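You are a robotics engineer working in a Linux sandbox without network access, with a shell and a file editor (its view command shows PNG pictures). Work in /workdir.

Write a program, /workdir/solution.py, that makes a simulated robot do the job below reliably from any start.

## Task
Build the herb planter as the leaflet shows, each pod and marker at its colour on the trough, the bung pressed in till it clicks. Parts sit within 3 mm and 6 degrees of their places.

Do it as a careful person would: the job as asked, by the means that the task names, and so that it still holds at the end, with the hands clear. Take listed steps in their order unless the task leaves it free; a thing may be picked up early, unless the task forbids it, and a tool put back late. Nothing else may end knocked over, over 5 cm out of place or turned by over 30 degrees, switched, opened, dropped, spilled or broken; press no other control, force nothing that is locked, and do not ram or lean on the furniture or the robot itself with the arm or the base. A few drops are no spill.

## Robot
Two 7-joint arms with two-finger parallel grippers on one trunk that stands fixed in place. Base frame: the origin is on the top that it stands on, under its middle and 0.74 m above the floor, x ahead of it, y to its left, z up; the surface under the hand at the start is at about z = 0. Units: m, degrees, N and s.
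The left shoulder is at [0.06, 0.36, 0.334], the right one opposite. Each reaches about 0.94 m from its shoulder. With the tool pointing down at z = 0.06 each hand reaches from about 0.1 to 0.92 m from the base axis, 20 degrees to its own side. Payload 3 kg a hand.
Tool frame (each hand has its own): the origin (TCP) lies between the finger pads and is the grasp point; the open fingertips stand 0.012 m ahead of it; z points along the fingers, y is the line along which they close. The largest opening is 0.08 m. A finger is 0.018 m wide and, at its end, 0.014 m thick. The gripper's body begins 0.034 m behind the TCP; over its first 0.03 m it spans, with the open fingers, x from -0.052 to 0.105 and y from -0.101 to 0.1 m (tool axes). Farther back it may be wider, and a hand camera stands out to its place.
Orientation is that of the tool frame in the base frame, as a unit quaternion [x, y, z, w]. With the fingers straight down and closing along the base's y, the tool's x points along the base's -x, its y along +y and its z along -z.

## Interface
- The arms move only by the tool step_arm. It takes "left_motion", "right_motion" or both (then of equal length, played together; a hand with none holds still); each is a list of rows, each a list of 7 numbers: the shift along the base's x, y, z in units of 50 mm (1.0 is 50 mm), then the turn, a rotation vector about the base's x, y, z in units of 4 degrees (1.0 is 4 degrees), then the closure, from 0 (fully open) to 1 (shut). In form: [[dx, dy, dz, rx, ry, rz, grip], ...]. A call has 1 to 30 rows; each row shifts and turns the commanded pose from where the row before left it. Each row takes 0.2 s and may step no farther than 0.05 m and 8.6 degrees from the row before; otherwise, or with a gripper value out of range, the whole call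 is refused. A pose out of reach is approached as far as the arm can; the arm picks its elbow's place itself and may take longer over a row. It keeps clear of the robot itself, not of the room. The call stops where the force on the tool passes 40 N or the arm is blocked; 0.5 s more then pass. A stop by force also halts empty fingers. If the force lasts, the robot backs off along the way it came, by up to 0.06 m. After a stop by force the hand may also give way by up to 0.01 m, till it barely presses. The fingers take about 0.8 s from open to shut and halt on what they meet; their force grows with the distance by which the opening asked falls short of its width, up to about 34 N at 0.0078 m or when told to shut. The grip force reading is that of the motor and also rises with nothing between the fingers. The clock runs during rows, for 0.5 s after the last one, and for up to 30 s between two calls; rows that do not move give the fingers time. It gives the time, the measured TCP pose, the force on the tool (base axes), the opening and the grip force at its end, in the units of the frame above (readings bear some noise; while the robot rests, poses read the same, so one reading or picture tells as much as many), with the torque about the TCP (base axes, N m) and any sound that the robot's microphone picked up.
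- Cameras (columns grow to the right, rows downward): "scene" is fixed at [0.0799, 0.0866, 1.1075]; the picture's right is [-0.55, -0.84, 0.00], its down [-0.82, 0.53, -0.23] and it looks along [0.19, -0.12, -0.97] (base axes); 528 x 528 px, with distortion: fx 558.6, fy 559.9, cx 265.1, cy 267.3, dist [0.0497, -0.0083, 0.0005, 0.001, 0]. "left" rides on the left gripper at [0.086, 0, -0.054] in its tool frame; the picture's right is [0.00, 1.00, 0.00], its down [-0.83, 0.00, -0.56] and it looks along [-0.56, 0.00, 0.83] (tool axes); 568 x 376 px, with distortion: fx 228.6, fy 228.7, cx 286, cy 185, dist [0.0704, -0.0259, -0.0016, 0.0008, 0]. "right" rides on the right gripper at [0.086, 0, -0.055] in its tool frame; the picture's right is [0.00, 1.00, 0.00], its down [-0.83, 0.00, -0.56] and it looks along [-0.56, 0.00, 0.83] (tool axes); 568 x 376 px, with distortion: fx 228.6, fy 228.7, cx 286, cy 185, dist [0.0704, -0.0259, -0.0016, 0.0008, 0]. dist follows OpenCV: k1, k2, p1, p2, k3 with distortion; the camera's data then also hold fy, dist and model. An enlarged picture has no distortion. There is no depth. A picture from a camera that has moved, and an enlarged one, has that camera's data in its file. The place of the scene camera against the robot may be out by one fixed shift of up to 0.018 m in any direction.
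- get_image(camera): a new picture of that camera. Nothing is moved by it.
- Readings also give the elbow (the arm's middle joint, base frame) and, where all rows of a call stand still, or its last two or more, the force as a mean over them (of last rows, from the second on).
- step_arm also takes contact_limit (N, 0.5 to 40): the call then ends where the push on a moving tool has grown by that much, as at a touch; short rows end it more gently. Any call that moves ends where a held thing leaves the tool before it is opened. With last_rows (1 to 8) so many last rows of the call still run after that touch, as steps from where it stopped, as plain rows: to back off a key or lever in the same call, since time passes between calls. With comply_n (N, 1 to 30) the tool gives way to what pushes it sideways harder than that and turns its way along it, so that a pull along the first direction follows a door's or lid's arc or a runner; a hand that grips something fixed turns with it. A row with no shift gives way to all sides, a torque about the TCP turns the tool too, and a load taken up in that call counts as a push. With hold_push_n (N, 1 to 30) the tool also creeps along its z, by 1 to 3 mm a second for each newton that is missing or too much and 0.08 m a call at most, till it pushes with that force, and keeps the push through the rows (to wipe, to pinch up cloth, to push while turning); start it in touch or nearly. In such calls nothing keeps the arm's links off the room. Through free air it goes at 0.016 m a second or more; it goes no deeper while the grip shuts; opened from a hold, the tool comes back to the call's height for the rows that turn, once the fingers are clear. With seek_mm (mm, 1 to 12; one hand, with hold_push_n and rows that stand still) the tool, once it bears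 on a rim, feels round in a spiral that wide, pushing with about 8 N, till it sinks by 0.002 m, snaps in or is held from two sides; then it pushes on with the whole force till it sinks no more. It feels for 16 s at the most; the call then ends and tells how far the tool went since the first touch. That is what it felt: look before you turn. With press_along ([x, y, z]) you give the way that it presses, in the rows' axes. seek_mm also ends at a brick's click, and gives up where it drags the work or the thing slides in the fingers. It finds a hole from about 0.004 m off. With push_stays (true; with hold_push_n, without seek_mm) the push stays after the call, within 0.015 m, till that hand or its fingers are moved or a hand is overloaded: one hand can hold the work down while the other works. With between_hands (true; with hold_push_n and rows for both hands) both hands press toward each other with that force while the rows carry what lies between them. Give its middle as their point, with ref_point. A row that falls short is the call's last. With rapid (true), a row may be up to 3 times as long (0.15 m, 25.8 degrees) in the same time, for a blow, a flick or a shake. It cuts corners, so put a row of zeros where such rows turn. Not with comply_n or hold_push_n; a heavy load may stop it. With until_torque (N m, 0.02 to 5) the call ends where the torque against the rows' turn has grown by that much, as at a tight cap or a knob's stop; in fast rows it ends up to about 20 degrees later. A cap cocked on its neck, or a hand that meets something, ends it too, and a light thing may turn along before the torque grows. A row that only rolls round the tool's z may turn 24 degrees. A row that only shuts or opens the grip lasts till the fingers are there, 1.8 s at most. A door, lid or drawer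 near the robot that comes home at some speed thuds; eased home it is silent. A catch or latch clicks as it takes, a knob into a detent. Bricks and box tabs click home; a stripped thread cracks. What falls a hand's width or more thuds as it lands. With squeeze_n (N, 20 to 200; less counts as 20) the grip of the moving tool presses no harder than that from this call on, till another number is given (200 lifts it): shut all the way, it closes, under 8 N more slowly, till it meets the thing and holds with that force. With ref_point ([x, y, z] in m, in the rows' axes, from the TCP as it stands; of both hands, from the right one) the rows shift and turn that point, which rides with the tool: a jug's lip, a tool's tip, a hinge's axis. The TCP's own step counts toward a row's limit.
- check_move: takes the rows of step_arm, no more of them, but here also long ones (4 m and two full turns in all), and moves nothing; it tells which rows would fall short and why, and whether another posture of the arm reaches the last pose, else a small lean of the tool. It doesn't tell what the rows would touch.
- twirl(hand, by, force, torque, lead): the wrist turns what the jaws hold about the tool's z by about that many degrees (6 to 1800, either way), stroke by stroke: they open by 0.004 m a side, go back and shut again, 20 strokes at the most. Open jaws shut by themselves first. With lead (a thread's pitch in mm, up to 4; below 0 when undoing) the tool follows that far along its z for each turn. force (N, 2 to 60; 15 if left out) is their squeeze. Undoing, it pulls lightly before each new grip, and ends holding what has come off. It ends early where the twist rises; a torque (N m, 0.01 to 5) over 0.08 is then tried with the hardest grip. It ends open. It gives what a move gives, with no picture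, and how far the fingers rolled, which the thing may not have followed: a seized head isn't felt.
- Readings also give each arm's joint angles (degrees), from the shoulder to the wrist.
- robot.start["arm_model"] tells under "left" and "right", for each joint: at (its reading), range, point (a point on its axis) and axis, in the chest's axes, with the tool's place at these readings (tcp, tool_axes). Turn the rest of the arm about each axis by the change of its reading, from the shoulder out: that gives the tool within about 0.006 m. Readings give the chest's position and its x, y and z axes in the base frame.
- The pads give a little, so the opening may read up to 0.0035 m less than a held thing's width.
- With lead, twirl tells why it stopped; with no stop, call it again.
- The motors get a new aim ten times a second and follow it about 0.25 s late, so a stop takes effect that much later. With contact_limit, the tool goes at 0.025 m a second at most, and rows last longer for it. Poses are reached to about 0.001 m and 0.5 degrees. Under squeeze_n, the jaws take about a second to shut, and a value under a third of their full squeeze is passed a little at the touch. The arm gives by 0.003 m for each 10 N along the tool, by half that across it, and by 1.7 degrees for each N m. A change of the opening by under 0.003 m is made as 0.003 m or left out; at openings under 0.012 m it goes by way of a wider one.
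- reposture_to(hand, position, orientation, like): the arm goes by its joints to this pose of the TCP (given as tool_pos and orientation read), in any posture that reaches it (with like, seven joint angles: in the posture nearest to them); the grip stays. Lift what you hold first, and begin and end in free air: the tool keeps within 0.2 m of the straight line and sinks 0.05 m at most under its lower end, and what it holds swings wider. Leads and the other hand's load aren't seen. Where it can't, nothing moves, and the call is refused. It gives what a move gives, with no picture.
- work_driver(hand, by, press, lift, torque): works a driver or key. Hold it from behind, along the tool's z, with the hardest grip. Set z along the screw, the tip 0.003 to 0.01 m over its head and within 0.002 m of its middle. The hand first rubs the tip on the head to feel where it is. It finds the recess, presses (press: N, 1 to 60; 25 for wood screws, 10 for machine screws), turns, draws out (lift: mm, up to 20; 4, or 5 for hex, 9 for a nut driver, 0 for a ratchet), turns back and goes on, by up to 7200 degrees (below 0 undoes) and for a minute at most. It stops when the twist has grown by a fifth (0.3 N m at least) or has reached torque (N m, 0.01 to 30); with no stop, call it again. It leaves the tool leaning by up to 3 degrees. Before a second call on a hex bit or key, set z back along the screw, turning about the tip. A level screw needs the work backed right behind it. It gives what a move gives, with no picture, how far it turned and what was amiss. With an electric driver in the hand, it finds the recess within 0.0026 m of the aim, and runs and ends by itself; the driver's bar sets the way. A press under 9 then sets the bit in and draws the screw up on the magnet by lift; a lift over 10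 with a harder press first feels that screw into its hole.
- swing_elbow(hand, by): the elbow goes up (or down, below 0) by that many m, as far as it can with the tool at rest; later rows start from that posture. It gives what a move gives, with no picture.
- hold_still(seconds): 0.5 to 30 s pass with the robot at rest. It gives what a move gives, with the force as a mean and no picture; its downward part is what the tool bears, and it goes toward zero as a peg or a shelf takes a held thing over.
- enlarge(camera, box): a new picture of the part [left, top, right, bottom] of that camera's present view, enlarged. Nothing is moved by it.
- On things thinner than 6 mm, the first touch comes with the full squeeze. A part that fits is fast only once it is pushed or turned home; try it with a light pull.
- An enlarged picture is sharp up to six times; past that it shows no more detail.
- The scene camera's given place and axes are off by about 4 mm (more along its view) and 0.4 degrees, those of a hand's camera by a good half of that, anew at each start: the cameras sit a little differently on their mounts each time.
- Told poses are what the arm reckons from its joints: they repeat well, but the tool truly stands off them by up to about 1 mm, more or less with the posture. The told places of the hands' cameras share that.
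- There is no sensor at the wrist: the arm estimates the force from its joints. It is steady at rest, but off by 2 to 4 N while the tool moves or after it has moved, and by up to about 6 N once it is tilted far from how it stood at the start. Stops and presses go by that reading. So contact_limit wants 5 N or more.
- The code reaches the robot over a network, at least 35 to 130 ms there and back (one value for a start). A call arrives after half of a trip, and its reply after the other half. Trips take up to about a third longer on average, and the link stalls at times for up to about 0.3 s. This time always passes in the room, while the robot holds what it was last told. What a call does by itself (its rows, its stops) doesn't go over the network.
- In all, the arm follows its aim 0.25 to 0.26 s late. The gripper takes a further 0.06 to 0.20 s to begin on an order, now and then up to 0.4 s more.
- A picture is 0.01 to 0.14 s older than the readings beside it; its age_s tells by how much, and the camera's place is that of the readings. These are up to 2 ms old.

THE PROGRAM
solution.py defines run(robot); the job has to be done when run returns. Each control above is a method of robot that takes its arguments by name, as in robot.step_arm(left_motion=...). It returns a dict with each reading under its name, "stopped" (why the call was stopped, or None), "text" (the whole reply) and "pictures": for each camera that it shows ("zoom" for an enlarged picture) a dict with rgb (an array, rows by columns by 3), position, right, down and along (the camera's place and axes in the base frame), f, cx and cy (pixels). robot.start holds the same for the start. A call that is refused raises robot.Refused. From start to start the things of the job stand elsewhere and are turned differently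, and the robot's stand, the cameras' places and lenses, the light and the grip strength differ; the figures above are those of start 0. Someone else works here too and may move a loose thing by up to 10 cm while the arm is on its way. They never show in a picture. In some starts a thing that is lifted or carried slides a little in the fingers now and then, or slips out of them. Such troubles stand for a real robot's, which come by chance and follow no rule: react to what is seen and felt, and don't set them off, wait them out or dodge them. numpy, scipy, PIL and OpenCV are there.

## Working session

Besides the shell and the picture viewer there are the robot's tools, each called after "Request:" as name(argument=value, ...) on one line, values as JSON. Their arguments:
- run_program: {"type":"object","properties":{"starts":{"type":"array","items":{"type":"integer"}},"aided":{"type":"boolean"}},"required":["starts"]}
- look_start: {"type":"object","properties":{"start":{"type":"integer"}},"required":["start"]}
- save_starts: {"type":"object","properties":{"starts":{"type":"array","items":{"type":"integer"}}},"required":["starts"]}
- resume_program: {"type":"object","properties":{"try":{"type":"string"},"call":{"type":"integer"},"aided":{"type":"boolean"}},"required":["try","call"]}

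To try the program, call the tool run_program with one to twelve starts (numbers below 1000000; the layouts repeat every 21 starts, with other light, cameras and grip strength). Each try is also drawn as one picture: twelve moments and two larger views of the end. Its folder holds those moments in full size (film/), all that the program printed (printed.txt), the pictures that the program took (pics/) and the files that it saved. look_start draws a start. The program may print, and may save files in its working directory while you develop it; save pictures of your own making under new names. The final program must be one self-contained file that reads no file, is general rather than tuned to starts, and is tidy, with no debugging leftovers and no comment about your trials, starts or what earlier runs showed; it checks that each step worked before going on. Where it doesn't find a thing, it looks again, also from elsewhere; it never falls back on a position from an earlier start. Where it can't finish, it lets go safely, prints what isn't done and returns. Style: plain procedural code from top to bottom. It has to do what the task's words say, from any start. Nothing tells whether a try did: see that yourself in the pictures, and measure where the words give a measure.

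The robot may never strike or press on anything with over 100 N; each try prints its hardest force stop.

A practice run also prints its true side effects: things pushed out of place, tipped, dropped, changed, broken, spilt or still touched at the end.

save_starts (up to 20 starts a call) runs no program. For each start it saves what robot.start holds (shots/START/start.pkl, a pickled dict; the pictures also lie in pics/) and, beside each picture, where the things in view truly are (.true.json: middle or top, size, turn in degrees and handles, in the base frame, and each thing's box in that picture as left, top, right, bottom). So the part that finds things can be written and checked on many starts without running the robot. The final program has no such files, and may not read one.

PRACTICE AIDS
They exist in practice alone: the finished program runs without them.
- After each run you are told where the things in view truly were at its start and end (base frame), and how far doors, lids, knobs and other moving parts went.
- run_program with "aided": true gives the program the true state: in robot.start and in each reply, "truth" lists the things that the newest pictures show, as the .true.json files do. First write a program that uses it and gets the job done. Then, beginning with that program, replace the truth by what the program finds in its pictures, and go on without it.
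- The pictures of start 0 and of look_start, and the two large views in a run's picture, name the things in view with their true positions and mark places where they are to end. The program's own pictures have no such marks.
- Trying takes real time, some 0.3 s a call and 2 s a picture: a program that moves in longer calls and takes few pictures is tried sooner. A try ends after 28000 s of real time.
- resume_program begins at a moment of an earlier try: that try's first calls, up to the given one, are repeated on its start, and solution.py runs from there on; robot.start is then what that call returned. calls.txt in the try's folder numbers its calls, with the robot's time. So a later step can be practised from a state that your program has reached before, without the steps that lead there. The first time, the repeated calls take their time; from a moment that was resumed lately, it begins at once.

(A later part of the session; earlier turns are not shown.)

```bash
cd /workdir && cat src/30_kin.py src/32_clear.py src/40_move.py
```

```text
# ---------------------------------------------------------------- the arms' kinematics

HANDS = ('left', 'right')
OTHER = {'left': 'right', 'right': 'left'}
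SHOULDER = {'left': np.array([60.0, 360.0, 334.0]), 'right': np.array([60.0, -360.0, 334.0])}
SIGNS = {'left': np.array([-1, 1, -1, 1, -1, 1, -1]), 'right': np.ones(7)}
JOINT_LOW = np.array([-164.0, -99, -164, 6, -164, -33, -209])
JOINT_HIGH = np.array([164.0, 99, 164, 174, 164, 179, 119])
REST = np.array([30.0, -25, -80, 110, 0, 105, -30])
FOLDED = np.array([0.0, -30, 0, 115, 0, 95, -30])
UPPER_ARM = np.array([82.5, 0, 316])
FOREARM = np.array([-82.5, 0, 384])
WRIST_TO_TCP = np.array([-88, 0, 207.1])


def link_frames(hand, joints):
    """Poses of the shoulder, upper arm, elbow, forearm, wrist and tool."""
    q = np.moveaxis(np.asarray(joints, float) * SIGNS[hand], -1, 0)
    shoulder = frame(SHOULDER[hand], rot(2, q[0]))
    upper = shoulder @ frame(axes=rot(1, q[1]) @ rot(2, q[2]))
    elbow = upper @ frame(UPPER_ARM, rot(1, q[3]))
    fore = elbow @ frame(FOREARM, rot(2, q[4]))
    wrist = fore @ frame(axes=rot(1, q[5]))
    return [shoulder, upper, elbow, fore, wrist, wrist @ frame(WRIST_TO_TCP, rot(2, q[6]))]


def tool_at(hand, joints):
    return link_frames(hand, joints)[-1]


def joint_room(joints):
    return np.minimum(joints - JOINT_LOW, JOINT_HIGH - joints).min(-1)


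def postures(hand, pose, last=np.arange(-201.0, 112, 4)):
    """All postures within the joints' ranges that give a tool pose, for these angles of the last joint."""
    q7 = np.asarray(last, float) * SIGNS[hand][6]
    axes = pose[:3, :3] @ rot(2, -q7)
    back = SHOULDER[hand] - (pose[:3, 3] - axes @ WRIST_TO_TCP)
    a, b = np.linalg.norm(UPPER_ARM), np.linalg.norm(FOREARM)
    bend = ((back ** 2).sum(1) - a * a - b * b) / (2 * a * b)
    q4 = np.degrees(np.arccos(np.clip(bend, -1, 1))) + angle(UPPER_ARM, FOREARM)
    in_elbow = -rot(1, -q4) @ UPPER_ARM - FOREARM
    in_wrist = np.einsum('nji,nj->ni', axes, back)
    sine = -in_wrist[:, 1] / in_elbow[:, 0]
    valid = (np.abs(bend) < 1) & (np.abs(sine) < 1)
    found = []
    first = np.degrees(np.arcsin(np.clip(sine, -1, 1)))
    for q5 in (first, wrapped(180 - first)):
        q6 = np.degrees(np.arctan2(np.cos(np.radians(q5)) * in_elbow[:, 0], in_elbow[:, 2])
                        - np.arctan2(in_wrist[:, 0], in_wrist[:, 2]))
        m = axes @ rot(1, -q6) @ rot(2, -q5) @ rot(1, -q4)
        for side in (1, -1):
            q1 = np.degrees(np.arctan2(side * m[:, 1, 2], side * m[:, 0, 2]))
            q2 = side * np.degrees(np.arccos(np.clip(m[:, 2, 2], -1, 1)))
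            q3 = np.degrees(np.arctan2(side * m[:, 2, 1], -side * m[:, 2, 0]))
            found.append(np.stack([q1, q2, q3, q4, q5, wrapped(q6), q7], 1)[valid] * SIGNS[hand])
    found = np.concatenate(found)
    return found[joint_room(found) > 0]


def follow(hand, joints, poses):
    """The postures that small joint steps lead to along some tool poses, or None where they can't."""
    q, track = np.array(joints, float), []
    for pose in poses:
        for _ in range(12):
            tools = tool_at(hand, q + np.vstack([np.zeros(7), np.eye(7) * 0.01]))
            miss = np.concatenate([pose[:3, 3] - tools[0, :3, 3], 4 * turn_between(tools[0], pose)])
            if np.linalg.norm(miss) < 0.3:
                break
            spin = tools[1:, :3, :3] @ tools[0, :3, :3].T
            rates = 100 * np.hstack([tools[1:, :3, 3] - tools[0, :3, 3], 4 * np.degrees(spin[:, [2, 0, 1], [1, 2, 0]])])
            free = np.clip(np.minimum(q - JOINT_LOW, JOINT_HIGH - q) / 10, 0.05, 1)[:, None] * rates
            step = free @ np.linalg.solve(rates.T @ free + 0.01 * np.eye(6), miss)
            q = q + step * min(1, 12 / np.abs(step).max())
        else:
            return None
        if joint_room(q) < 1.5:
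            return None
        track.append(q)
    return np.array(track)
# ---------------------------------------------------------------- keeping clear

MARGIN = 14

# Balls (x, y, z, radius) that fill the right arm's links, in the frames of link_frames. The left arm mirrors it.
LINK_BALLS = [
    [(0, 0, -170, 83), (0, 0, -130, 62), (0, -35, -65, 62), (0, -65, 0, 64), (0, 0, 0, 64), (0, 65, 0, 64)],
    [(0, 35, 65, 62), (0, 0, 125, 62), (0, 0, 185, 62), (20, 0, 240, 62), (55, 35, 285, 58), (82, 55, 316, 60)],
    [(0, -55, 0, 60), (-40, -35, 40, 58), (-82, 0, 100, 60), (-82, 0, 160, 60)],
    [(0, 45, -180, 48), (0, 80, -130, 35), (0, 88, -80, 38), (0, 82, 0, 52), (0, 30, 0, 54)],
    [(0, 0, 0, 52), (-10, -22, 0, 44), (-44, 0, 0, 48), (-88, 0, -35, 48), (-88, 0, 10, 48), (-88, 0, 55, 46)],
    [(0, 0, -135, 46), (0, -70, -125, 28), (0, 60, -112, 14), (0, 88, -105, 16)],
]
BALL_LINK = np.concatenate([[link] * len(balls) for link, balls in enumerate(LINK_BALLS)])
BALL_RADII = np.concatenate(LINK_BALLS)[:, 3]
PALM_BALLS = np.array(
    [(x, y, -42, 8) for x in (-12, 0, 12) for y in np.linspace(-92, 92, 19)]
    + [(0, y, z, 21) for z in (-60, -82) for y in np.linspace(-81, 81, 11)]
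    + [(x, y, -50, 6) for x in (-47, -36) for y in (-11, 0, 11)]
    + [(-41, y, z, 14) for y in (-5, 5) for z in (-62, -76)]
    + [(92, -8, -66, 20), (92, 8, -66, 20), (35, 0, -90, 9), (50, 0, -84, 9), (65, 0, -78, 9)], float)
FINGER_BALLS = np.array(
    [(x, y, 9, 3) for x in (-4, 0, 4) for y in (3, 7, 11.5)]
    + [(x, y, z, 3) for x in (-6.5, 0, 6.5) for y in (3, 11.5) for z in (6, 0, -5)]
    + [(x, y, z, 4) for x in (-7, 0, 7) for y, z in ((15, -12), (21, -20), (22, -28))]
    + [(x, y, z, 4) for x in (-7, 7) for y, z in ((12, -13), (17, -24))], float)
HULL_BALLS = np.array([(0, y, z, 25) for z in (-57, -84) for y in np.linspace(-78, 78, 5)]
                      + [(92, 0, -66, 26), (-41, -11, -62, 18), (-41, 11, -62, 18)]
                      + [(0, y, z, 11) for y in (-22, 22) for z in (2, -22)], float)


def finger_balls(opening):
    one = FINGER_BALLS + [0, opening / 2, 0, 0]
    return np.vstack([one, one * [1, -1, 1, 1]])


def ball_gap(solids, poses, balls, cap=40):
    """For each pose, the room between the balls that ride on it and the solids."""
    gaps = distance(solids, carry(poses, balls[:, :3]), cap + balls[:, 3].max()) - balls[:, 3]
    return np.minimum(gaps.min(-1), cap)


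def arm_balls(hand, joints):
    frames, mirror = link_frames(hand, joints), [1, SIGNS[hand][0], 1]
    centres = [carry(at, np.array(balls, float)[:, :3] * mirror) for at, balls in zip(frames, LINK_BALLS)]
    return np.concatenate(centres, -2), frames[-1]


def pair_gap(centres, radii, others, other_radii):
    apart = np.linalg.norm(centres[..., :, None, :] - others[..., None, :, :], axis=-1)
    return (apart - radii[:, None] - other_radii).min((-1, -2))


def self_gap(hand, joints, other_joints, load=None):
    """For each posture, the room between the arm and the rest of the robot, less what the robot insists on."""
    centres, tools = arm_balls(hand, joints)
    others, other_tool = arm_balls(OTHER[hand], other_joints)
    others = np.vstack([others, carry(other_tool, HULL_BALLS[:, :3])])
    other_radii = np.concatenate([BALL_RADII, HULL_BALLS[:, 3] + 25])
    hull = HULL_BALLS if load is None else np.vstack([HULL_BALLS, load[::max(1, len(load) // 24)]])
    ends = np.concatenate([centres[:, BALL_LINK > 2], carry(tools, hull[:, :3])], 1)
    end_radii = np.concatenate([BALL_RADII[BALL_LINK > 2], hull[:, 3]])
    middle = (BALL_LINK == 1) | (BALL_LINK == 2)
    trunk = np.arange(len(BALL_LINK)) < 8
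    return np.min([(distance(BODY, ends, 140) - end_radii).min(-1) - 4, pair_gap(ends, end_radii, others, other_radii),
                   pair_gap(centres[:, middle], BALL_RADII[middle], others, other_radii) - 15,
                   pair_gap(ends, end_radii, centres[:, trunk], BALL_RADII[trunk])], 0) - 12


def link_gap(hand, joints, solids):
    """For each posture, the room between the arm's moving links and some solids."""
    moving = BALL_LINK > 0
    return (distance(solids, arm_balls(hand, joints)[0][:, moving], 110) - BALL_RADII[moving]).min(-1)


def arm_gap(hand, joints, solids, other_joints, load=None):
    """For each posture, the room between the arm's links and some solids or the rest of the robot."""
    return np.minimum(link_gap(hand, joints, solids), self_gap(hand, joints, other_joints, load))


def posture_cost(hand, joints):
    """Low for a natural posture: elbow up, wrist not flipped, joints away from their ends."""
    elbow = link_frames(hand, joints)[2][..., 2, 3]
    room = np.minimum(joints - JOINT_LOW, JOINT_HIGH - joints)
    return ((np.maximum(0, 20 - room) ** 2).sum(-1) / 40 + np.maximum(0, 640 - elbow) / 30
            + np.abs(joints[..., [0, 2, 4]]).sum(-1) / 60 + np.maximum(0, 22 - joints[..., 3] + 30) / 3)


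def joint_line(start, end):
    count = int(np.abs(end - start).sum() / 2.5) + 2
    return start + np.linspace(0, 1, count)[:, None] * (end - start)


def least_room(hand, joints, solids, balls):
    """The least room that an arm, with the balls on its tool, has among some solids in any of these postures."""
    return min(ball_gap(solids, tool_at(hand, joints), balls).min(), link_gap(hand, joints, solids).min())


def with_margins(hand, ends, scene):
    """A scene with the room that a route has to keep: less than usual only from what is near at one of its ends."""
    groups = {}
    for solid in scene['solids']:
        groups.setdefault(min(MARGIN, least_room(hand, ends, [solid], scene['balls']) - 3), []).append(solid)
    own_margin = min(MARGIN, self_gap(hand, ends, scene['other'], scene['load']).min() - 3)
    return {**scene, 'margins': sorted(groups.items(), reverse=True), 'own margin': own_margin}


def line_is_free(hand, start, end, scene):
    """Whether the arm, with its hand and load, keeps its margins on the way from one posture to another."""
    joints = joint_line(start, end)
    if any(least_room(hand, joints, solids, scene['balls']) < margin for margin, solids in scene['margins']):
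        return False
    return self_gap(hand, joints[::2], scene['other'], scene['load']).min() >= scene['own margin']


def random_route(hand, start, end, scene):
    """A route that is found by growing random trees of postures from both of its ends, or None."""
    chance = np.random.default_rng(0)
    trees = [[[start]], [[end]]]
    for count in range(300):
        tree, far_tree = trees[count % 2], trees[1 - count % 2]
        aim = start + chance.random() * (end - start) + chance.normal(0, 15 + count / 6, 7)
        aim = np.clip(aim, JOINT_LOW + 8, JOINT_HIGH - 8)
        branch = min(tree, key=lambda path: np.abs(path[-1] - aim).sum())
        if tool_at(hand, aim)[2, 3] > 700 or not line_is_free(hand, branch[-1], aim, scene):
            continue
        tree.append(branch + [aim])
        for path in sorted(far_tree, key=lambda path: np.abs(path[-1] - aim).sum())[:3]:
            if line_is_free(hand, aim, path[-1], scene):
                route = tree[-1] + path[::-1]
                return (route if count % 2 == 0 else route[::-1])[1:]
    return None


def joint_route(hand, start, end, scene):
    """Postures to pass through from start to end, or None."""
    ends = np.array([start, end])
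    scene = with_margins(hand, ends, scene)
    if line_is_free(hand, start, end, scene):
        return [end]
    tools = tool_at(hand, ends)
    for height in tools[:, 2, 3].max() + np.array([30, 70, 120, 180]):
        tracks = [follow(hand, q, [shifted(tool, UP * (height - tool[2, 3]) * k / 4) for k in range(1, 5)])
                  for q, tool in zip(ends, tools)]
        stops = [track[-1] for track in tracks if track is not None]
        for middle in [[stop] for stop in stops] + [stops]:
            route = [start] + middle + [end]
            if all(line_is_free(hand, a, b, scene) for a, b in zip(route, route[1:])):
                return route[1:]
    folded = [np.concatenate([q[:1], FOLDED[1:6], q[6:]]) for q in ends]
    for middle in ([(folded[0] + folded[1]) / 2], folded[:1], folded[1:], folded):
        route = [start] + middle + [end]
        if all(line_is_free(hand, a, b, scene) for a, b in zip(route, route[1:])):
            return route[1:]
    return random_route(hand, start, end, scene)
# ---------------------------------------------------------------- moving

def note(reply):
    if 'left_tool_pos' in reply:
        now['readings'] = reply
        now['seen tool'] = {}
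        now['heard'] += str(reply.get('heard', ''))
    return reply


def reading(hand, name):
    return np.array(now['readings'][hand + '_' + name], float)


def joints_of(hand):
    return reading(hand, 'joint angles')


def opening_of(hand):
    return 1000 * float(reading(hand, 'opening'))


def tool_of(hand):
    """The tool's pose; a picture taken since the last move tells it more finely than the readings."""
    if hand in now['seen tool']:
        return now['seen tool'][hand]
    return frame(1000 * reading(hand, 'tool_pos') + now['tool offset'][hand],
                 Rotation.from_quat(reading(hand, 'orientation')).as_matrix())


def aim_of(hand):
    """The commanded pose, round which the tool scatters by some tenths of a mm and up to half a degree."""
    return shifted(now['aim'][hand], now['tool offset'][hand])


def follow_slide(hand):
    """Reckons with a part that has slid down until the fingers have closed on a thinner piece of it."""
    part, tool = now['held'][hand], tool_of(hand)
    poses = shifted(np.tile(part['pose'], (60, 1, 1)), -np.arange(60.0)[:, None] * UP)
    pose = poses[np.argmax(own_gap(part['kind'], inverse(poses) @ tool, opening_of(hand) + 3.5) > 0)]
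    in_hand = inverse(tool) @ pose
    part.update({'pose': pose, 'in hand': in_hand, 'gripped': in_hand, 'width': opening_of(hand)})
    raise Setback('the %s has slid down in the fingers' % part['kind'])


def check_held(hand, stopped):
    """Makes sure by the opening that a hand still has its part, if any. What has fallen near the trough may have
    knocked the parts that stand out of it, so these have to be checked again."""
    part = now['held'][hand]
    if part is None:
        return
    narrowest = part['width'] - (2 if part['width'] < 16 else part['width'] / 2)
    if 'left the tool' in (stopped or '') or opening_of(hand) < narrowest:
        note(now['robot'].hold_still(seconds=1.5))
    part['pose'] = tool_of(hand) @ part['in hand']
    if opening_of(hand) >= narrowest:
        return
    if opening_of(hand) > 2:
        follow_slide(hand)
    now['held'][hand] = None
    if distance(placed(now['trough'], TROUGH_WALLS), box_of(part) * [1, 1, 0]).min() < 40:
        doubt(STANDING)
    lose(part, 'has slipped out of the fingers')


def play(hand, rows, **options):
    """Runs rows of shifts and turns and keeps track of the commanded pose; gives the reason for a stop."""
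    rows = np.array(rows, float)
    rows[:, :3] = np.diff(rows[:, :3].cumsum(0).round(1), axis=0, prepend=0)
    for batch in np.split(rows, range(30, len(rows), 30)):
        motion = [[*(row[:3] / 50).tolist(), *(row[3:] / 4).tolist(), now['closure'][hand]] for row in batch]
        stopped = note(now['robot'].step_arm(**{hand + '_motion': motion}, **options))['stopped']
        path = [now['aim'][hand]]
        for step in np.repeat(batch / 8, 8, axis=0):
            path.append(frame(path[-1][:3, 3] + step[:3], turn(step[3:]) @ path[-1][:3, :3]))
        reached = shifted(tool_of(hand), -now['tool offset'][hand])
        nearest = min(path, key=lambda pose: np.linalg.norm((pose - reached)[:3, 3]))
        gave_way = 'measured' in (stopped or '') or 'hold_push_n' in options
        astray = gave_way or np.linalg.norm((nearest - reached)[:3, 3]) > 2
        now['aim'][hand] = reached if astray else nearest if stopped else path[-1]
        check_held(hand, stopped)
        if stopped:
            return stopped
    return None


def rows_to(start, end, stride):
    step = np.concatenate([end[:3, 3] - start[:3, 3], turn_between(start, end)])
    count = int(np.ceil(max(1, np.linalg.norm(step[:3]) / stride, np.linalg.norm(step[3:]) / 5)))
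    return [step / count] * count


def set_jaws(hand, opening, **options):
    now['closure'][hand] = float(np.clip(1 - opening / 80, 0, 1))
    return play(hand, [np.zeros(6)] * (5 if opening else 7), **options)


def scene_for(hand, other=None):
    """What a moving arm has to reckon with."""
    part = now['held'][hand]
    load = None if part is None else load_balls(part['kind'], part['in hand'])
    balls = [PALM_BALLS, finger_balls(opening_of(hand))]
    return {'solids': solids_around(part) + FENCE + haunts(), 'load': load,
            'other': joints_of(OTHER[hand]) if other is None else other,
            'balls': np.vstack(balls + ([] if load is None else [load]))}


def glide(hand, tools):
    """Takes the tool through some poses by rows."""
    stops = [now['aim'][hand], *tools]
    play(hand, [row for start, end in zip(stops, stops[1:]) for row in rows_to(start, end, 30)] + [np.zeros(6)] * 2)


def reposture(hand, joints):
    """Asks the robot to go to a posture by its joints; tells whether it agreed to."""
    pose = tool_at(hand, joints)
    try:
        reply = note(now['robot'].reposture_to(hand=hand, position=(pose[:3, 3] / 1000).tolist(), like=joints.tolist(),
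                                               orientation=Rotation.from_matrix(pose[:3, :3]).as_quat().tolist()))
    except now['robot'].Refused:
        return False
    now['aim'][hand] = shifted(tool_of(hand), -now['tool offset'][hand]) if reply['stopped'] else pose
    check_held(hand, reply['stopped'])
    return True


def swing(hand, joints, splits=5):
    """Goes to a posture in legs short enough for the tool to stay near a straight line and for the robot to agree;
    the shortest go by rows. Tells whether the arm got there."""
    start = joints_of(hand)
    tools = tool_at(hand, joint_line(start, joints))
    places = tools[:, :3, 3]
    chord = places[0] + np.linspace(0, 1, len(places))[:, None] * (places[-1] - places[0])
    straight = np.linalg.norm(places - chord, axis=1).max() < 150 and places[:, 2].min() > places[[0, -1], 2].min() - 30
    if not (straight and reposture(hand, joints)):
        if splits and np.abs(joints - start).max() > 12:
            return swing(hand, (start + joints) / 2, splits - 1) and swing(hand, joints, splits - 1)
        glide(hand, tools[::-3][::-1])
    elbows = link_frames(hand, [joints, joints_of(hand)])[2][:, :3, 3]
    return np.linalg.norm(tool_of(hand)[:3, 3] - places[-1]) < 6 and np.linalg.norm(elbows[0] - elbows[1]) < 90


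def miss_cost(hand, tools):
    """High for tool poses near those at which a hand has failed before."""
    marks = np.array([(0, 0, -150), (60, 0, 0)])
    aparts = [np.linalg.norm(carry(tools, marks) - carry(tool, marks), axis=-1).max(-1) for tool in now['missed'][hand]]
    return sum(30 * np.maximum(0, 1 - apart / 50) for apart in aparts)


def travel(hand, joints):
    """Goes to a posture through free air; the other arm makes way where it has to."""
    if np.abs(joints - joints_of(hand)).max() < 1:
        return True
    scene = scene_for(hand)
    in_the_way = self_gap(hand, joint_line(joints_of(hand), joints)[::2], scene['other'], scene['load']).min() < 90
    if in_the_way and joints is not REST and np.abs(scene['other'] - REST).max() > 10:
        travel(OTHER[hand], REST)
        scene = scene_for(hand)
    route = joint_route(hand, joints_of(hand), joints, scene)
    if route is not None and all(swing(hand, stop) for stop in route):
        return True
    now['missed'][hand].append(tool_at(hand, joints))
    return False


def best_posture(hand, poses, costs=None):
    """The handiest free posture that gives one of these tool poses, or None."""
    scene = scene_for(hand, other=REST)
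    poses = np.array(poses)
    costs = np.zeros(len(poses)) if costs is None else np.array(costs, float)
    costs = costs + miss_cost(hand, poses)
    free = ball_gap(scene['solids'], poses, scene['balls']) > 17
    options = [(postures(hand, pose, np.arange(-197.0, 108, 8)), cost) for pose, cost in zip(poses[free], costs[free])]
    if not options:
        return None
    joints = np.concatenate([found for found, _ in options])
    costs = np.concatenate([np.full(len(found), cost) for found, cost in options])
    costs = costs + posture_cost(hand, joints) + np.abs(joints - joints_of(hand)).max(-1) / 60
    joints = joints[np.argsort(costs)][:400]
    joints = joints[joint_room(joints) > 4]
    if not len(joints):
        return None
    joints = joints[arm_gap(hand, joints, scene['solids'], REST, scene['load']) > 17]
    return joints[0] if len(joints) else None
```

```bash
cd /workdir && cat src/75_survey.py src/80_handle.py
```

```text
# ---------------------------------------------------------------- looking round

# The hand, the point that it looks at (in the mat's frame), and the bearing, slant and distance of its view.
VIEWPOINTS = [('left', (0, 20, 40), 0, 42, 340), ('left', (-60, 0, 40), -90, 12, 400),
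              ('left', (-200, -30, 40), 180, 15, 390), ('right', (250, 0, 40), 0, 25, 400),
              ('right', (290, 0, 40), 70, 8, 420), ('right', (40, 0, 40), 100, 30, 380),
              ('right', (230, -20, 40), 180, 15, 400)]
MORE_VIEWPOINTS = [('right', (0, -50, 30), 15, 45, 300), ('right', (150, -170, 0), -150, 10, 340),
                   ('left', (-280, 0, 30), 20, 25, 360), ('left', (-120, -160, 0), 160, 10, 340),
                   ('right', (400, 30, 0), -40, 20, 380), ('left', (0, 110, 30), -90, 0, 330)]

# The heights at which a fallen part is sought: in the trough, wedged beside it, on it and on the plate.
LEDGES = (SEAT_HEIGHTS['post'][0], 31, 45, 58, TOP, SEAT_HEIGHTS['dome'][0])
SEARCH_ORDER = ['plate', 'bar', 'post', 'float', 'tube', 'pod', 'marker', 'bung', 'dome', 'basket']


def views_from(hand, target, bearing, slant, reach):
    return wide_views(hand) if aim_camera(hand, np.array(target, float), bearing, slant, reach) else []


def views_over_mat(hand, target, *sight):
    return views_from(hand, carry(now['mat'], target), *sight)


def locate_lost(views, floors):
    kinds = dict.fromkeys(part['kind'] for part in lost_parts())
    for kind in sorted(kinds, key=lambda kind: SEARCH_ORDER.index(family(kind))):
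        locate(views, [part for part in lost_parts() if part['kind'] == kind], floors)


def sight_trough(hands):
    """Looks down from high up, with one hand after the other, until the trough is seen; gives the views and it."""
    views = []
    for hand, (target, bearing) in zip(hands, (((330, -90, 30), 0), ((330, 60, 30), -60), ((330, -240, 30), 60))):
        views += views_from(hand, target, bearing, 5, 470)
        trough = find_trough(views) if views else None
        if trough is not None:
            return views, trough
    return views, None


def survey():
    """Finds the trough, the leaflet and the parts, and gives the order of the herbs' labels; None if that fails."""
    now.update({'trough': None, 'fixtures': UNSEEN, 'ruled out': [], 'camera fix': dict.fromkeys(HANDS, np.eye(4)),
                'colour cast': dict.fromkeys(HANDS, np.zeros(2))})
    for part in now['parts']:
        part['pose'] = None
    views, trough = sight_trough(('left', 'left', 'right'))
    if trough is None:
        return None
    now['mat'] = trough
    for viewpoint in VIEWPOINTS:
        views += views_over_mat(*viewpoint)
    balance_colours(views, trough)
    now['mat'] = now['trough'] = calibrate(views, trough)
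    balance_colours(views, now['trough'])
    fixtures = placed(now['mat'], GROUND + HOLDERS) + [find_leaflet(views)]
    for viewpoint in MORE_VIEWPOINTS + [None]:
        now['fixtures'] = fixtures
        locate_lost(views, (0, MAT_TOP))
        herbs = read_labels(views)
        if viewpoint is None or (herbs and not lost_parts()):
            return herbs
        now['fixtures'] = fixtures + UNSEEN[:2]
        views += views_over_mat(*viewpoint)


def regain_trough(hand):
    """Finds the trough anew after it has been moved."""
    _, trough = sight_trough([hand] * 3)
    if trough is None:
        raise Setback('the trough is nowhere to be seen')
    set_trough(trough @ frame(axes=rot(2, 180 * (trough[:3, 0] @ now['trough'][:3, 0] < 0))))


def hands_for(spot):
    """The hands, the one on the side of a spot first."""
    return HANDS if spot[1] > now['mat'][1, 3] else HANDS[::-1]


def examine(part):
    """Looks closely at a part that has been seen from afar; if it is not there after all, that place is ruled out."""
    middle = box_of(part).mean(0)
    views = list(islice(views_round(part, hands_for(middle)), 2))
    if not views:
        return True
    score, pose = grounded(views, part, *best_rest(views, part, part['pose'], (0, MAT_TOP) + LEDGES))
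    if credible(views, part, score, pose):
        part['pose'] = levelled(part['kind'], pose)
        return True
    now['ruled out'].append((part['kind'], middle))
    part['pose'] = None
    return False


def find_lost(views, floors):
    """Looks in some views for the lost parts and examines what it finds, a few times over if that proves wrong."""
    for _ in range(3):
        lost = lost_parts()
        locate_lost(views, floors)
        if all([examine(part) for part in lost if part['pose'] is not None]):
            return


def search(part):
    """Looks for a lost part: round the place where it was last seen, then everywhere."""
    last = part['last pose']
    spot = carry(now['mat'], [0, 0, 0]) if last is None else carry(last, middle_of(part['kind']))
    spot[2] = 30
    near, far = hands_for(spot)
    inward = -90 if near == 'left' else 90
    sights = [(near, spot, inward, 5, 340), (near, spot, 0, 25, 340), (near, spot, 180, 15, 340),
              (far, spot, -inward, 15, 380)]
    sights += [(hand, carry(now['mat'], target), *sight) for hand, target, *sight in VIEWPOINTS + MORE_VIEWPOINTS]
    views, now['ruled out'] = [], []
    part['searches'] += 1
    for count, sight in enumerate(sights, 1):
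        views += views_from(*sight)
        for floors in ((0, MAT_TOP), LEDGES) if count in (2, 4, 8, 11, len(sights)) and views else ():
            find_lost(views, floors)
            if part['pose'] is not None:
                return True
    return False
# ---------------------------------------------------------------- taking and placing

GENTLE_GRIP, FIRM_GRIP = 20, 200
TOUCH = 7
LIGHT_PUSH, JAM = 10, 25
BUNG_PUSHES = (30, 35, 40)
SHUT_TIPS = 12.8
LOW_EYE = TOP + 55

# The plate's way in: how far its lowest corner is from its place along, across and up, and the plate's two tilts.
PLATE_WAY = [(2.5, 2.5, 10, 2, 7), (2.5, 2.5, 3, 2, 7), (-1.2, 2.5, 3, 2, 7), (-1.2, 2.5, 3, 0, 7),
             (-0.5, -1.4, 3, 0, 7), (-0.5, -1.4, 3, 0, 0), (-0.3, -0.5, 3, 0, 0)]


def go_to(hand, joints):
    there = travel(hand, joints)
    play(hand, [np.zeros(6)] * (1 if there else 5))
    if not there:
        raise Setback('the %s arm found no free way' % hand)


def come_down(hand, tool, way, height, leeway=0):
    """Lines the tool up with a pose where it is, then comes down along a way to a height over it, slowly at the end.
    Gives how far above that height it has ended, as after a touch; some leeway may be allowed for that."""
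    start = aim_of(hand)
    above = max(height, (start[:3, 3] - tool[:3, 3]) @ way)
    stops = [start] + [shifted(tool, way * level) for level in (above, min(above, max(height, 7)), height)]
    rows = [row for one, two, stride in zip(stops, stops[1:], (5, 4.5, 1.5)) for row in rows_to(one, two, stride)]
    play(hand, rows + [np.zeros(6)], contact_limit=TOUCH + 2)
    miss = (tool_of(hand) - stops[-1])[:3, 3]
    if np.linalg.norm(miss - way * np.clip(miss @ way, 0, leeway)) > 3.2:
        now['missed'][hand].append(tool)
        raise Setback('the %s hand was held up on its way down' % hand)
    return miss @ way


def rise(hand):
    """Takes a hand, with what it holds, straight up until it is clear of everything; after a stop it starts anew."""
    for _ in range(3):
        scene = scene_for(hand)
        tools = np.array([shifted(tool_of(hand), height * UP) for height in range(0, 260, 10)])
        clear = ball_gap(scene['solids'], tools, scene['balls']) > 19
        top = tools[clear.argmax() if clear.any() else 12]
        slow = shifted(tools[0], UP * min(18, top[2, 3] - tools[0][2, 3]))
        if clear[0] or not play(hand, rows_to(tools[0], slow, 6) + rows_to(slow, top, 15) + [np.zeros(6)]):
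            return


def refit(views, part, spreads):
    """Corrects a loose part's pose from close views. One that stood square is taken to stand so still, unless they
    speak against it; in its holder it cannot lean far. If they should show it and do not, it is lost; the last view
    alone decides that where more than a sliver of the part should show in it."""
    kind, hiders = part['kind'], solids_around(part)
    shown, whole = (fit(views[-1:], kind, part['pose'], [[0.1] * 6], solids)[2] for solids in (hiders, []))
    if shown < 20:
        return
    score, pose = rated(views, part, part['pose'], spreads)
    if score < SURE:
        other_score, other = best_rest(views, part, pose, (0, MAT_TOP, TOP))
        if other_score > max(SURE, 1.3 * score):
            score, pose = other_score, other
    score, pose = grounded(views, part, score, pose)
    if tilt_of(part['pose']) < 1 < tilt_of(pose):
        square = rated(views, part, part['pose'], [[*spread[:2], 1, 0.2, 0.2, spread[5]] for spread in spreads])
        homes = np.reshape(HOLDER_PLACES.get(family(kind), []), (-1, 3))
        in_holder = (np.linalg.norm(carry(now['mat'], homes) - square[1][:3, 3], axis=1) < 5).any()
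        leans = not (in_holder and tilt_of(pose) > 6) and outdoes(views, kind, pose, square[1], hiders)
        if square[0] > LIKELY and not leans:
            score, pose = square
    if shown > whole / 3:
        score = min(score, fit(views[-1:], kind, pose, [[0.5] * 6], hiders, slack=0.5)[0])
    if score < 0.8 * LIKELY:
        now['missed'][views[-1]['hand']].append(views[-1]['tool'])
        lose(part, 'is not where it was')
    part['pose'] = levelled(kind, pose)


def take(plan):
    """Looks at a part from above, then from nearer, grips it and lifts it."""
    part, hand, hold = plan['part'], plan['hand'], plan['hold']
    kind = part['kind']
    set_jaws(hand, hold['width'] + SPARE_OPENING)
    go_to(hand, plan['joints'])
    pose, way, views = plan['pose'], unit((plan['top'] - plan['tool'])[:3, 3]), []
    for height, spreads in ((24, [[6, 6, 2, 5, 5, 8], [2, 2, 1.5, 4, 4, 3]]), (0, [[1.5, 1.5, 1.5, 3, 3, 2]])):
        views.append(close_up(hand, box_of(part), 6 + height / 2))
        refit(views, part, spreads)
        pose = spun_like(kind, part['pose'], pose)
        tool = pose @ hold['tool']
        balls = np.vstack([PALM_BALLS, finger_balls(opening_of(hand))])
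        if np.linalg.norm((tool - plan['tool'])[:3, 3]) > 12 or ball_gap(solids_around(part), tool, balls) < -1.5:
            raise Setback('the %s has to be taken another way' % kind)
        if come_down(hand, tool, way, height, hold['leeway']) > 0.8 and not height:
            play(hand, [np.append(0.8 * way, np.zeros(3)), np.zeros(6)])
    for squeeze in (GENTLE_GRIP, FIRM_GRIP) if kind in ('bar', 'post', 'bung') else (GENTLE_GRIP,):
        set_jaws(hand, 0, squeeze_n=squeeze)
    if not -4 < opening_of(hand) - hold['width'] < 2:
        set_jaws(hand, max(opening_of(hand), hold['width']) + SPARE_OPENING)
        now['missed'][hand].append(tool)
        raise Setback('the fingers did not close on the %s' % kind)
    in_hand = inverse(tool_of(hand)) @ pose
    in_hand[1, 3] -= carry(in_hand, hold['tool'][:3, 3])[1]
    part.update({'in hand': in_hand, 'gripped': in_hand, 'hold': hold, 'width': opening_of(hand),
                 'bound for': plan['goal']['step'], 'has stuck': False})
    now['held'][hand] = part
    attempt(rise, hand)


def look_in_hand(hand, views):
    """Measures how the part sits in the fingers: as it was gripped, unless the pictures show that it has slid or,
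    beyond that, turned."""
    part, tool = now['held'][hand], tool_of(hand)
    kind, hiders, gripped = part['kind'], things_around(part), tool @ part['gripped']
    close = [0.8, 0.6, 0.8, 0.6, 0.5, 0.6]
    _, pose, _ = fit(views, kind, gripped, [close], hiders, tool, 0.15)
    for spreads in ([[2, 0.6, 3.5, 0.6, 0.5, 0.6], close], [[4, 1, 5, 2, 10, 3], [1.5, 0.6, 1.5, 1, 3, 1]]):
        _, rival, _ = best_of([fit(views, kind, shifted(gripped, -drop * UP), spreads, hiders, tool, 0.15)
                               for drop in (1, 6, 12)])
        if outdoes(views, kind, rival, pose, hiders):
            pose, part['gripped'] = rival, inverse(tool) @ rival
    part.update({'pose': pose, 'in hand': inverse(tool) @ pose})


def track_trough(views, part):
    """Corrects the trough's pose from close views round a part; tells whether they show it. The farther it seems to
    have moved, the better the match has to be."""
    hiders = [solid for other in now['parts'] if other['pose'] is not None
              for solid in placed(other['pose'], solids_of(other['kind']))]
    pivot = frame([*part['pose'][:2, 3], TOP], now['trough'][:3, :3])
    spreads = [[3, 3, 1, 0.1, 0.1, 1], [0.7, 0.7, 0.7, 0.1, 0.1, 0.3]]
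    score, pose, seen = fit(views, 'trough', now['trough'], spreads, hiders, pivot, 0.15)
    moved = np.linalg.norm(carry(pose, corners_of('trough')) - carry(now['trough'], corners_of('trough')), axis=1).max()
    if score > LIKELY + min(moved, 4.5) / 20 and seen > 12:
        set_trough(pose)
        return True
    return False


def look_at_trough(hand, views):
    """Gives how the trough's pose has changed, by some views or else by a wider one. If it has gone from its place,
    it is sought anew."""
    before, part = now['trough'], now['held'][hand]
    if not (track_trough(views, part) or track_trough([close_up(hand, carry(before, corners_of('trough')))], part)):
        regain_trough(hand)
        raise Setback('the trough was not where it had been')
    return now['trough'] @ inverse(before)


def peer_from(hand, offset):
    """Measures the trough from a little way off, where it shows better, and comes back; gives how it has changed."""
    row = np.append(offset, np.zeros(3)) / 4
    play(hand, [row] * 4 + [np.zeros(6)] * 2)
    change = look_at_trough(hand, [])
    play(hand, [-row] * 4 + [np.zeros(6)] * 2)
    return change


def eye_height(hand):
    return (tool_of(hand) @ MOUNT[hand])[2, 3]


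def line_up(hand, pose, step):
    """Looks at the held part and its seat, comes down to just over the rim, and looks again until the part stands
    square over it. Gives the part's pose at the seat as it is seen from there. The bar hides its seat, and a camera
    that is nearly level with the trough's top cannot tell where a seat is, so these look from elsewhere first."""
    part = now['held'][hand]
    kind, planned = part['kind'], part['in hand']
    depth = depth_of(kind) if step else 0
    if step and kind == 'bar':
        pose = peer_from(hand, -55 * now['trough'][:3, 1]) @ pose
    elif step and eye_height(hand) < LOW_EYE + 3:
        pose = peer_from(hand, (LOW_EYE + 45 - eye_height(hand)) * UP) @ pose
    for look in range(4):
        views = [close_up(hand, box_of(part))]
        seat_shows = step and kind != 'bar' and eye_height(hand) > LOW_EYE
        if seat_shows:
            mouth = [(x, y, depth + z) for x in (-30, 30) for y in (-30, 30) for z in (0, 20)]
            views.append(close_up(hand, carry(pose, mouth)))
        look_in_hand(hand, views)
        if seat_shows:
            pose = look_at_trough(hand, views) @ pose
        if np.linalg.norm(turn_between(planned, part['in hand'])) > 6:
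            raise Setback('the %s has turned in the fingers' % kind)
        pose = spun_like(kind, pose, part['pose'])
        askew = np.linalg.norm(turn_between(part['pose'], pose))
        if look and askew < 0.3 + 0.15 * look and np.linalg.norm((pose - part['pose'])[:2, 3]) < 2:
            break
        come_down(hand, pose @ inverse(part['in hand']), UP, depth + 5)
    return pose


def sink(hand, place):
    """Takes the TCP over a place, then down to it until it touches, slowly at both ends; gives how far short it is."""
    start = aim_of(hand)
    over = frame([*place[:2], start[2, 3]], start[:3, :3])
    way = max(0, start[2, 3] - place[2] + 1.5)
    stops = [shifted(over, -UP * depth) for depth in (0, min(9, way), max(min(9, way), way - 6), way)]
    rows = rows_to(start, over, 2)
    for upper, lower, stride in zip(stops, stops[1:], (1, 3.5, 1)):
        rows += rows_to(upper, lower, stride)
    play(hand, rows + [np.zeros(6)], contact_limit=TOUCH)
    return tool_of(hand)[2, 3] - place[2]


def tuck_in(hand, pose):
    """Gets the plate, which has hardly any play, past the rim: a corner dips in first, then an end and a side are
    slid to their walls and laid level. Gives the TCP's place for the plate's seat."""
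    in_hand = now['held'][hand]['in hand']
    sides = np.sign([inverse(in_hand)[0, 3], inverse(in_hand)[1, 0], 1])
    corner, tools = corners_of('plate')[-1] * sides * [1, 1, 0], [aim_of(hand)]
    for along, across, up, pitch, roll in PLATE_WAY:
        tipped = frame(corner + sides * [-along, -across, up], rot(1, sides[0] * pitch) @ rot(0, -sides[1] * roll))
        tools.append(pose @ tipped @ frame(-corner) @ inverse(in_hand))
    rows = [row for one, two in zip(tools, tools[1:]) for row in rows_to(one, two, 1)]
    if play(hand, rows + [np.zeros(6)], contact_limit=2 * TOUCH):
        raise Setback('the plate has caught on the rim')
    return tools[-1][:3, 3] - PLATE_WAY[-1][2] * UP


def insert(hand, place, short):
    """Lowers the held part into its seat. Where it catches, it is pushed a little and, unless it is the plate, which
    would jam, it feels round. One that stops well inside for a second time may have slid in the fingers, and is left
    for a look to judge. The bung, which is pressed home later, need only sink a little past its first touch."""
    part = now['held'][hand]
    kind, depth = part['kind'], depth_of(part['kind'])
    left = sink(hand, place)
    usual = (short + 1.5, short + max(2, depth / 7))
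    wanted, allowed = {'plate': (0.6, 0.6), 'bung': (depth - 2, max(depth, left) - 2)}.get(kind, usual)
    if part['has stuck']:
        allowed = max(allowed, 0.4 * depth)
    if left > wanted:
        play(hand, [np.zeros(6)] * 6, hold_push_n=LIGHT_PUSH, press_along=[0, 0, -1])
        left = sink(hand, np.append(aim_of(hand)[:2, 3], place[2]))
    if left > allowed and kind != 'plate':
        play(hand, [np.zeros(6)] * 3, hold_push_n=LIGHT_PUSH, seek_mm=3, press_along=[0, 0, -1], contact_limit=JAM)
        left = sink(hand, np.append(aim_of(hand)[:2, 3], place[2]))
    if left > allowed:
        part['has stuck'] = True
        raise Setback('the %s stuck %.0f mm short of its seat' % (kind, left))


def let_go(hand):
    """Eases off before opening, or the hand would spring down onto what lies under the fingertips."""
    part = now['held'][hand]
    spring = np.clip((tool_of(hand) - aim_of(hand))[2, 3], 0, 3)
    play(hand, [[0, 0, spring + 0.3, 0, 0, 0]])
    set_jaws(hand, part['width'] + SPARE_OPENING)
    now['held'][hand] = None
    rise(hand)
    part['pose'] = levelled(part['kind'], settled(part))


def put(hand, goal):
    """Carries the held part over its goal, lines it up, lowers it until it sits, and lets go."""
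    part, step = now['held'][hand], goal['step']
    kind = part['kind']
    holds = [{'tool': inverse(part['in hand']), 'width': part['width']}]
    if np.abs(carry(part['hold']['tool'] @ part['in hand'], corners_of(kind)) - corners_of(kind)).max() < 3:
        holds.append(part['hold'])
    stances = (stance(hand, part, ways_to_put(part, hold, goal), joints_of(hand)) for hold in holds)
    chosen = next(filter(None, stances), None)
    if chosen is None:
        raise Setback('the %s cannot be put there as it is held' % kind)
    go_to(hand, chosen['joints'])
    short = chosen['pose'][2, 3] - seat_pose(step)[2, 3] if step else 0
    pose = line_up(hand, shifted(chosen['pose'], -short * UP), step)
    place = pose[:3, 3] - tool_of(hand)[:3, :3] @ part['in hand'][:3, 3]
    now['heard'], part['bound for'] = '', step
    if step:
        insert(hand, tuck_in(hand, pose) if kind == 'plate' else place, short)
    else:
        sink(hand, place)
    let_go(hand)
    part['shifts'] += 1
    if step:
        part.update(pose=levelled(kind, pose), seat=None if step['spare'] else step, checked=False)


def carry_to_spot(hand):
    """Takes the held part over a free spot, turning it only about the vertical."""
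    part = now['held'][hand]
    middle = box_of(part).mean(0)
    tools = [frame([*spot[:2], middle[2]], rot(2, yaw)) @ shifted(tool_of(hand), -middle)
             for spot in free_spots(part, 5) for yaw in range(0, 360, 30)]
    joints = best_posture(hand, tools) if tools else None
    if joints is not None:
        go_to(hand, joints)


def set_down(hand):
    """Frees a hand of its part on a free spot: in one of the ways that it can rest, or failing that as it is held."""
    part = now['held'][hand]
    for tilt in sorted(RESTS[family(part['kind'])], key=lambda rest: abs(rest - tilt_of(part['pose']))):
        for goal in resting_goals(part, tilt) if now['held'][hand] else []:
            if now['held'][hand]:
                attempt(put, hand, goal)
    if now['held'][hand]:
        attempt(carry_to_spot, hand)
    if now['held'][hand]:
        part['bound for'] = None
        sink(hand, tool_of(hand)[:3, 3] - UP * (box_of(part)[:, 2].min() + 5))
        let_go(hand)
        lose(part, 'has been set down as it was held')


def attempt(action, *arguments):
    """Gives an action's result, or None after a setback, from which the hands back off."""
    try:
        return action(*arguments)
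    except Setback as setback:
        print('Setback: %s.' % setback)
    for hand in HANDS:
        attempt(rise, hand)
    return None


def has_clicked():
    return 'snap' in now['heard'] or 'click' in now['heard']


def press_home(part, push):
    """Presses the bung with the shut fingertips until it clicks or, unheard, stands no higher than when it is home."""
    head = corners_of('bung')[-1, 2] + SHUT_TIPS
    ways = ways_to_take(part, {'tool': frame([0, 0, head + depth_of('bung') + 2], DOWN), 'width': -SPARE_OPENING})
    stances = {hand: stance(hand, part, ways, joints_of(hand)) for hand in HANDS}
    chosen = cheapest(dict(option, hand=hand) for hand, option in stances.items() if option)
    if chosen is None:
        raise Setback('the bung cannot be reached')
    hand, home = chosen['hand'], np.append(chosen['tool'][:2, 3], SEAT_HEIGHTS['bung'][0] + head)
    set_jaws(hand, 0, squeeze_n=GENTLE_GRIP)
    go_to(hand, chosen['joints'])
    come_down(hand, chosen['tool'], UP, 3)
    sink(hand, home)
    play(hand, [[0, 0, -1, 0, 0, 0]] * 26, contact_limit=push)
    left = tool_of(hand)[2, 3] - home[2]
    rise(hand)
    if not has_clicked() and abs(left) > 1.5:
        raise Setback('the bung has not clicked home')
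    return True


def seated_pose(views, part):
    """How well some views show a part that has been put on its seat, and its pose there."""
    track_trough(views, part)
    kind, hiders = part['kind'], solids_around(part)
    seated = fit(views, kind, part['pose'], [[1.2, 1.2, 1.2, 1.5, 1.5, 1]], hiders)
    spreads = [[4, 4, 5, 7, 7, 2], [1.5, 1.5, 1.5, 2, 2, 1]]
    loose = best_of([fit(views, kind, shifted(part['pose'], height * UP), spreads, hiders) for height in (0, 7, 14)])
    score, pose, seen = loose if outdoes(views, kind, loose[1], seated[1], hiders) else seated
    return score * min(1, seen / 20), pose


def confirm(part):
    """Checks in a picture that a part sits at its seat, and from other sides as well if there is doubt, if it has
    stuck before, or if it is the bar, whose far end does not show from where it was let go."""
    hands = sorted(HANDS, key=lambda hand: np.linalg.norm((tool_of(hand) - part['pose'])[:3, 3]))
    score, pose = seated_pose([close_up(hands[0], box_of(part), 25)], part)
    views, more = [], views_round(part, hands)
    fewest = 2 if part['has stuck'] else 1 if part['kind'] == 'bar' else 0
    for count in range(3):
        if score > SURE and sits_at(part['seat'], pose) and count >= fewest:
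            return
        views += islice(more, 1)
        score, pose = seated_pose(views, part)
    if score < (SURE + LIKELY) / 2:
        lose(part, 'does not show at its seat')
    if not sits_at(part['seat'], pose):
        part.update(pose=levelled(part['kind'], pose), seat=None)
        raise Setback('the %s does not sit right' % part['kind'])
```

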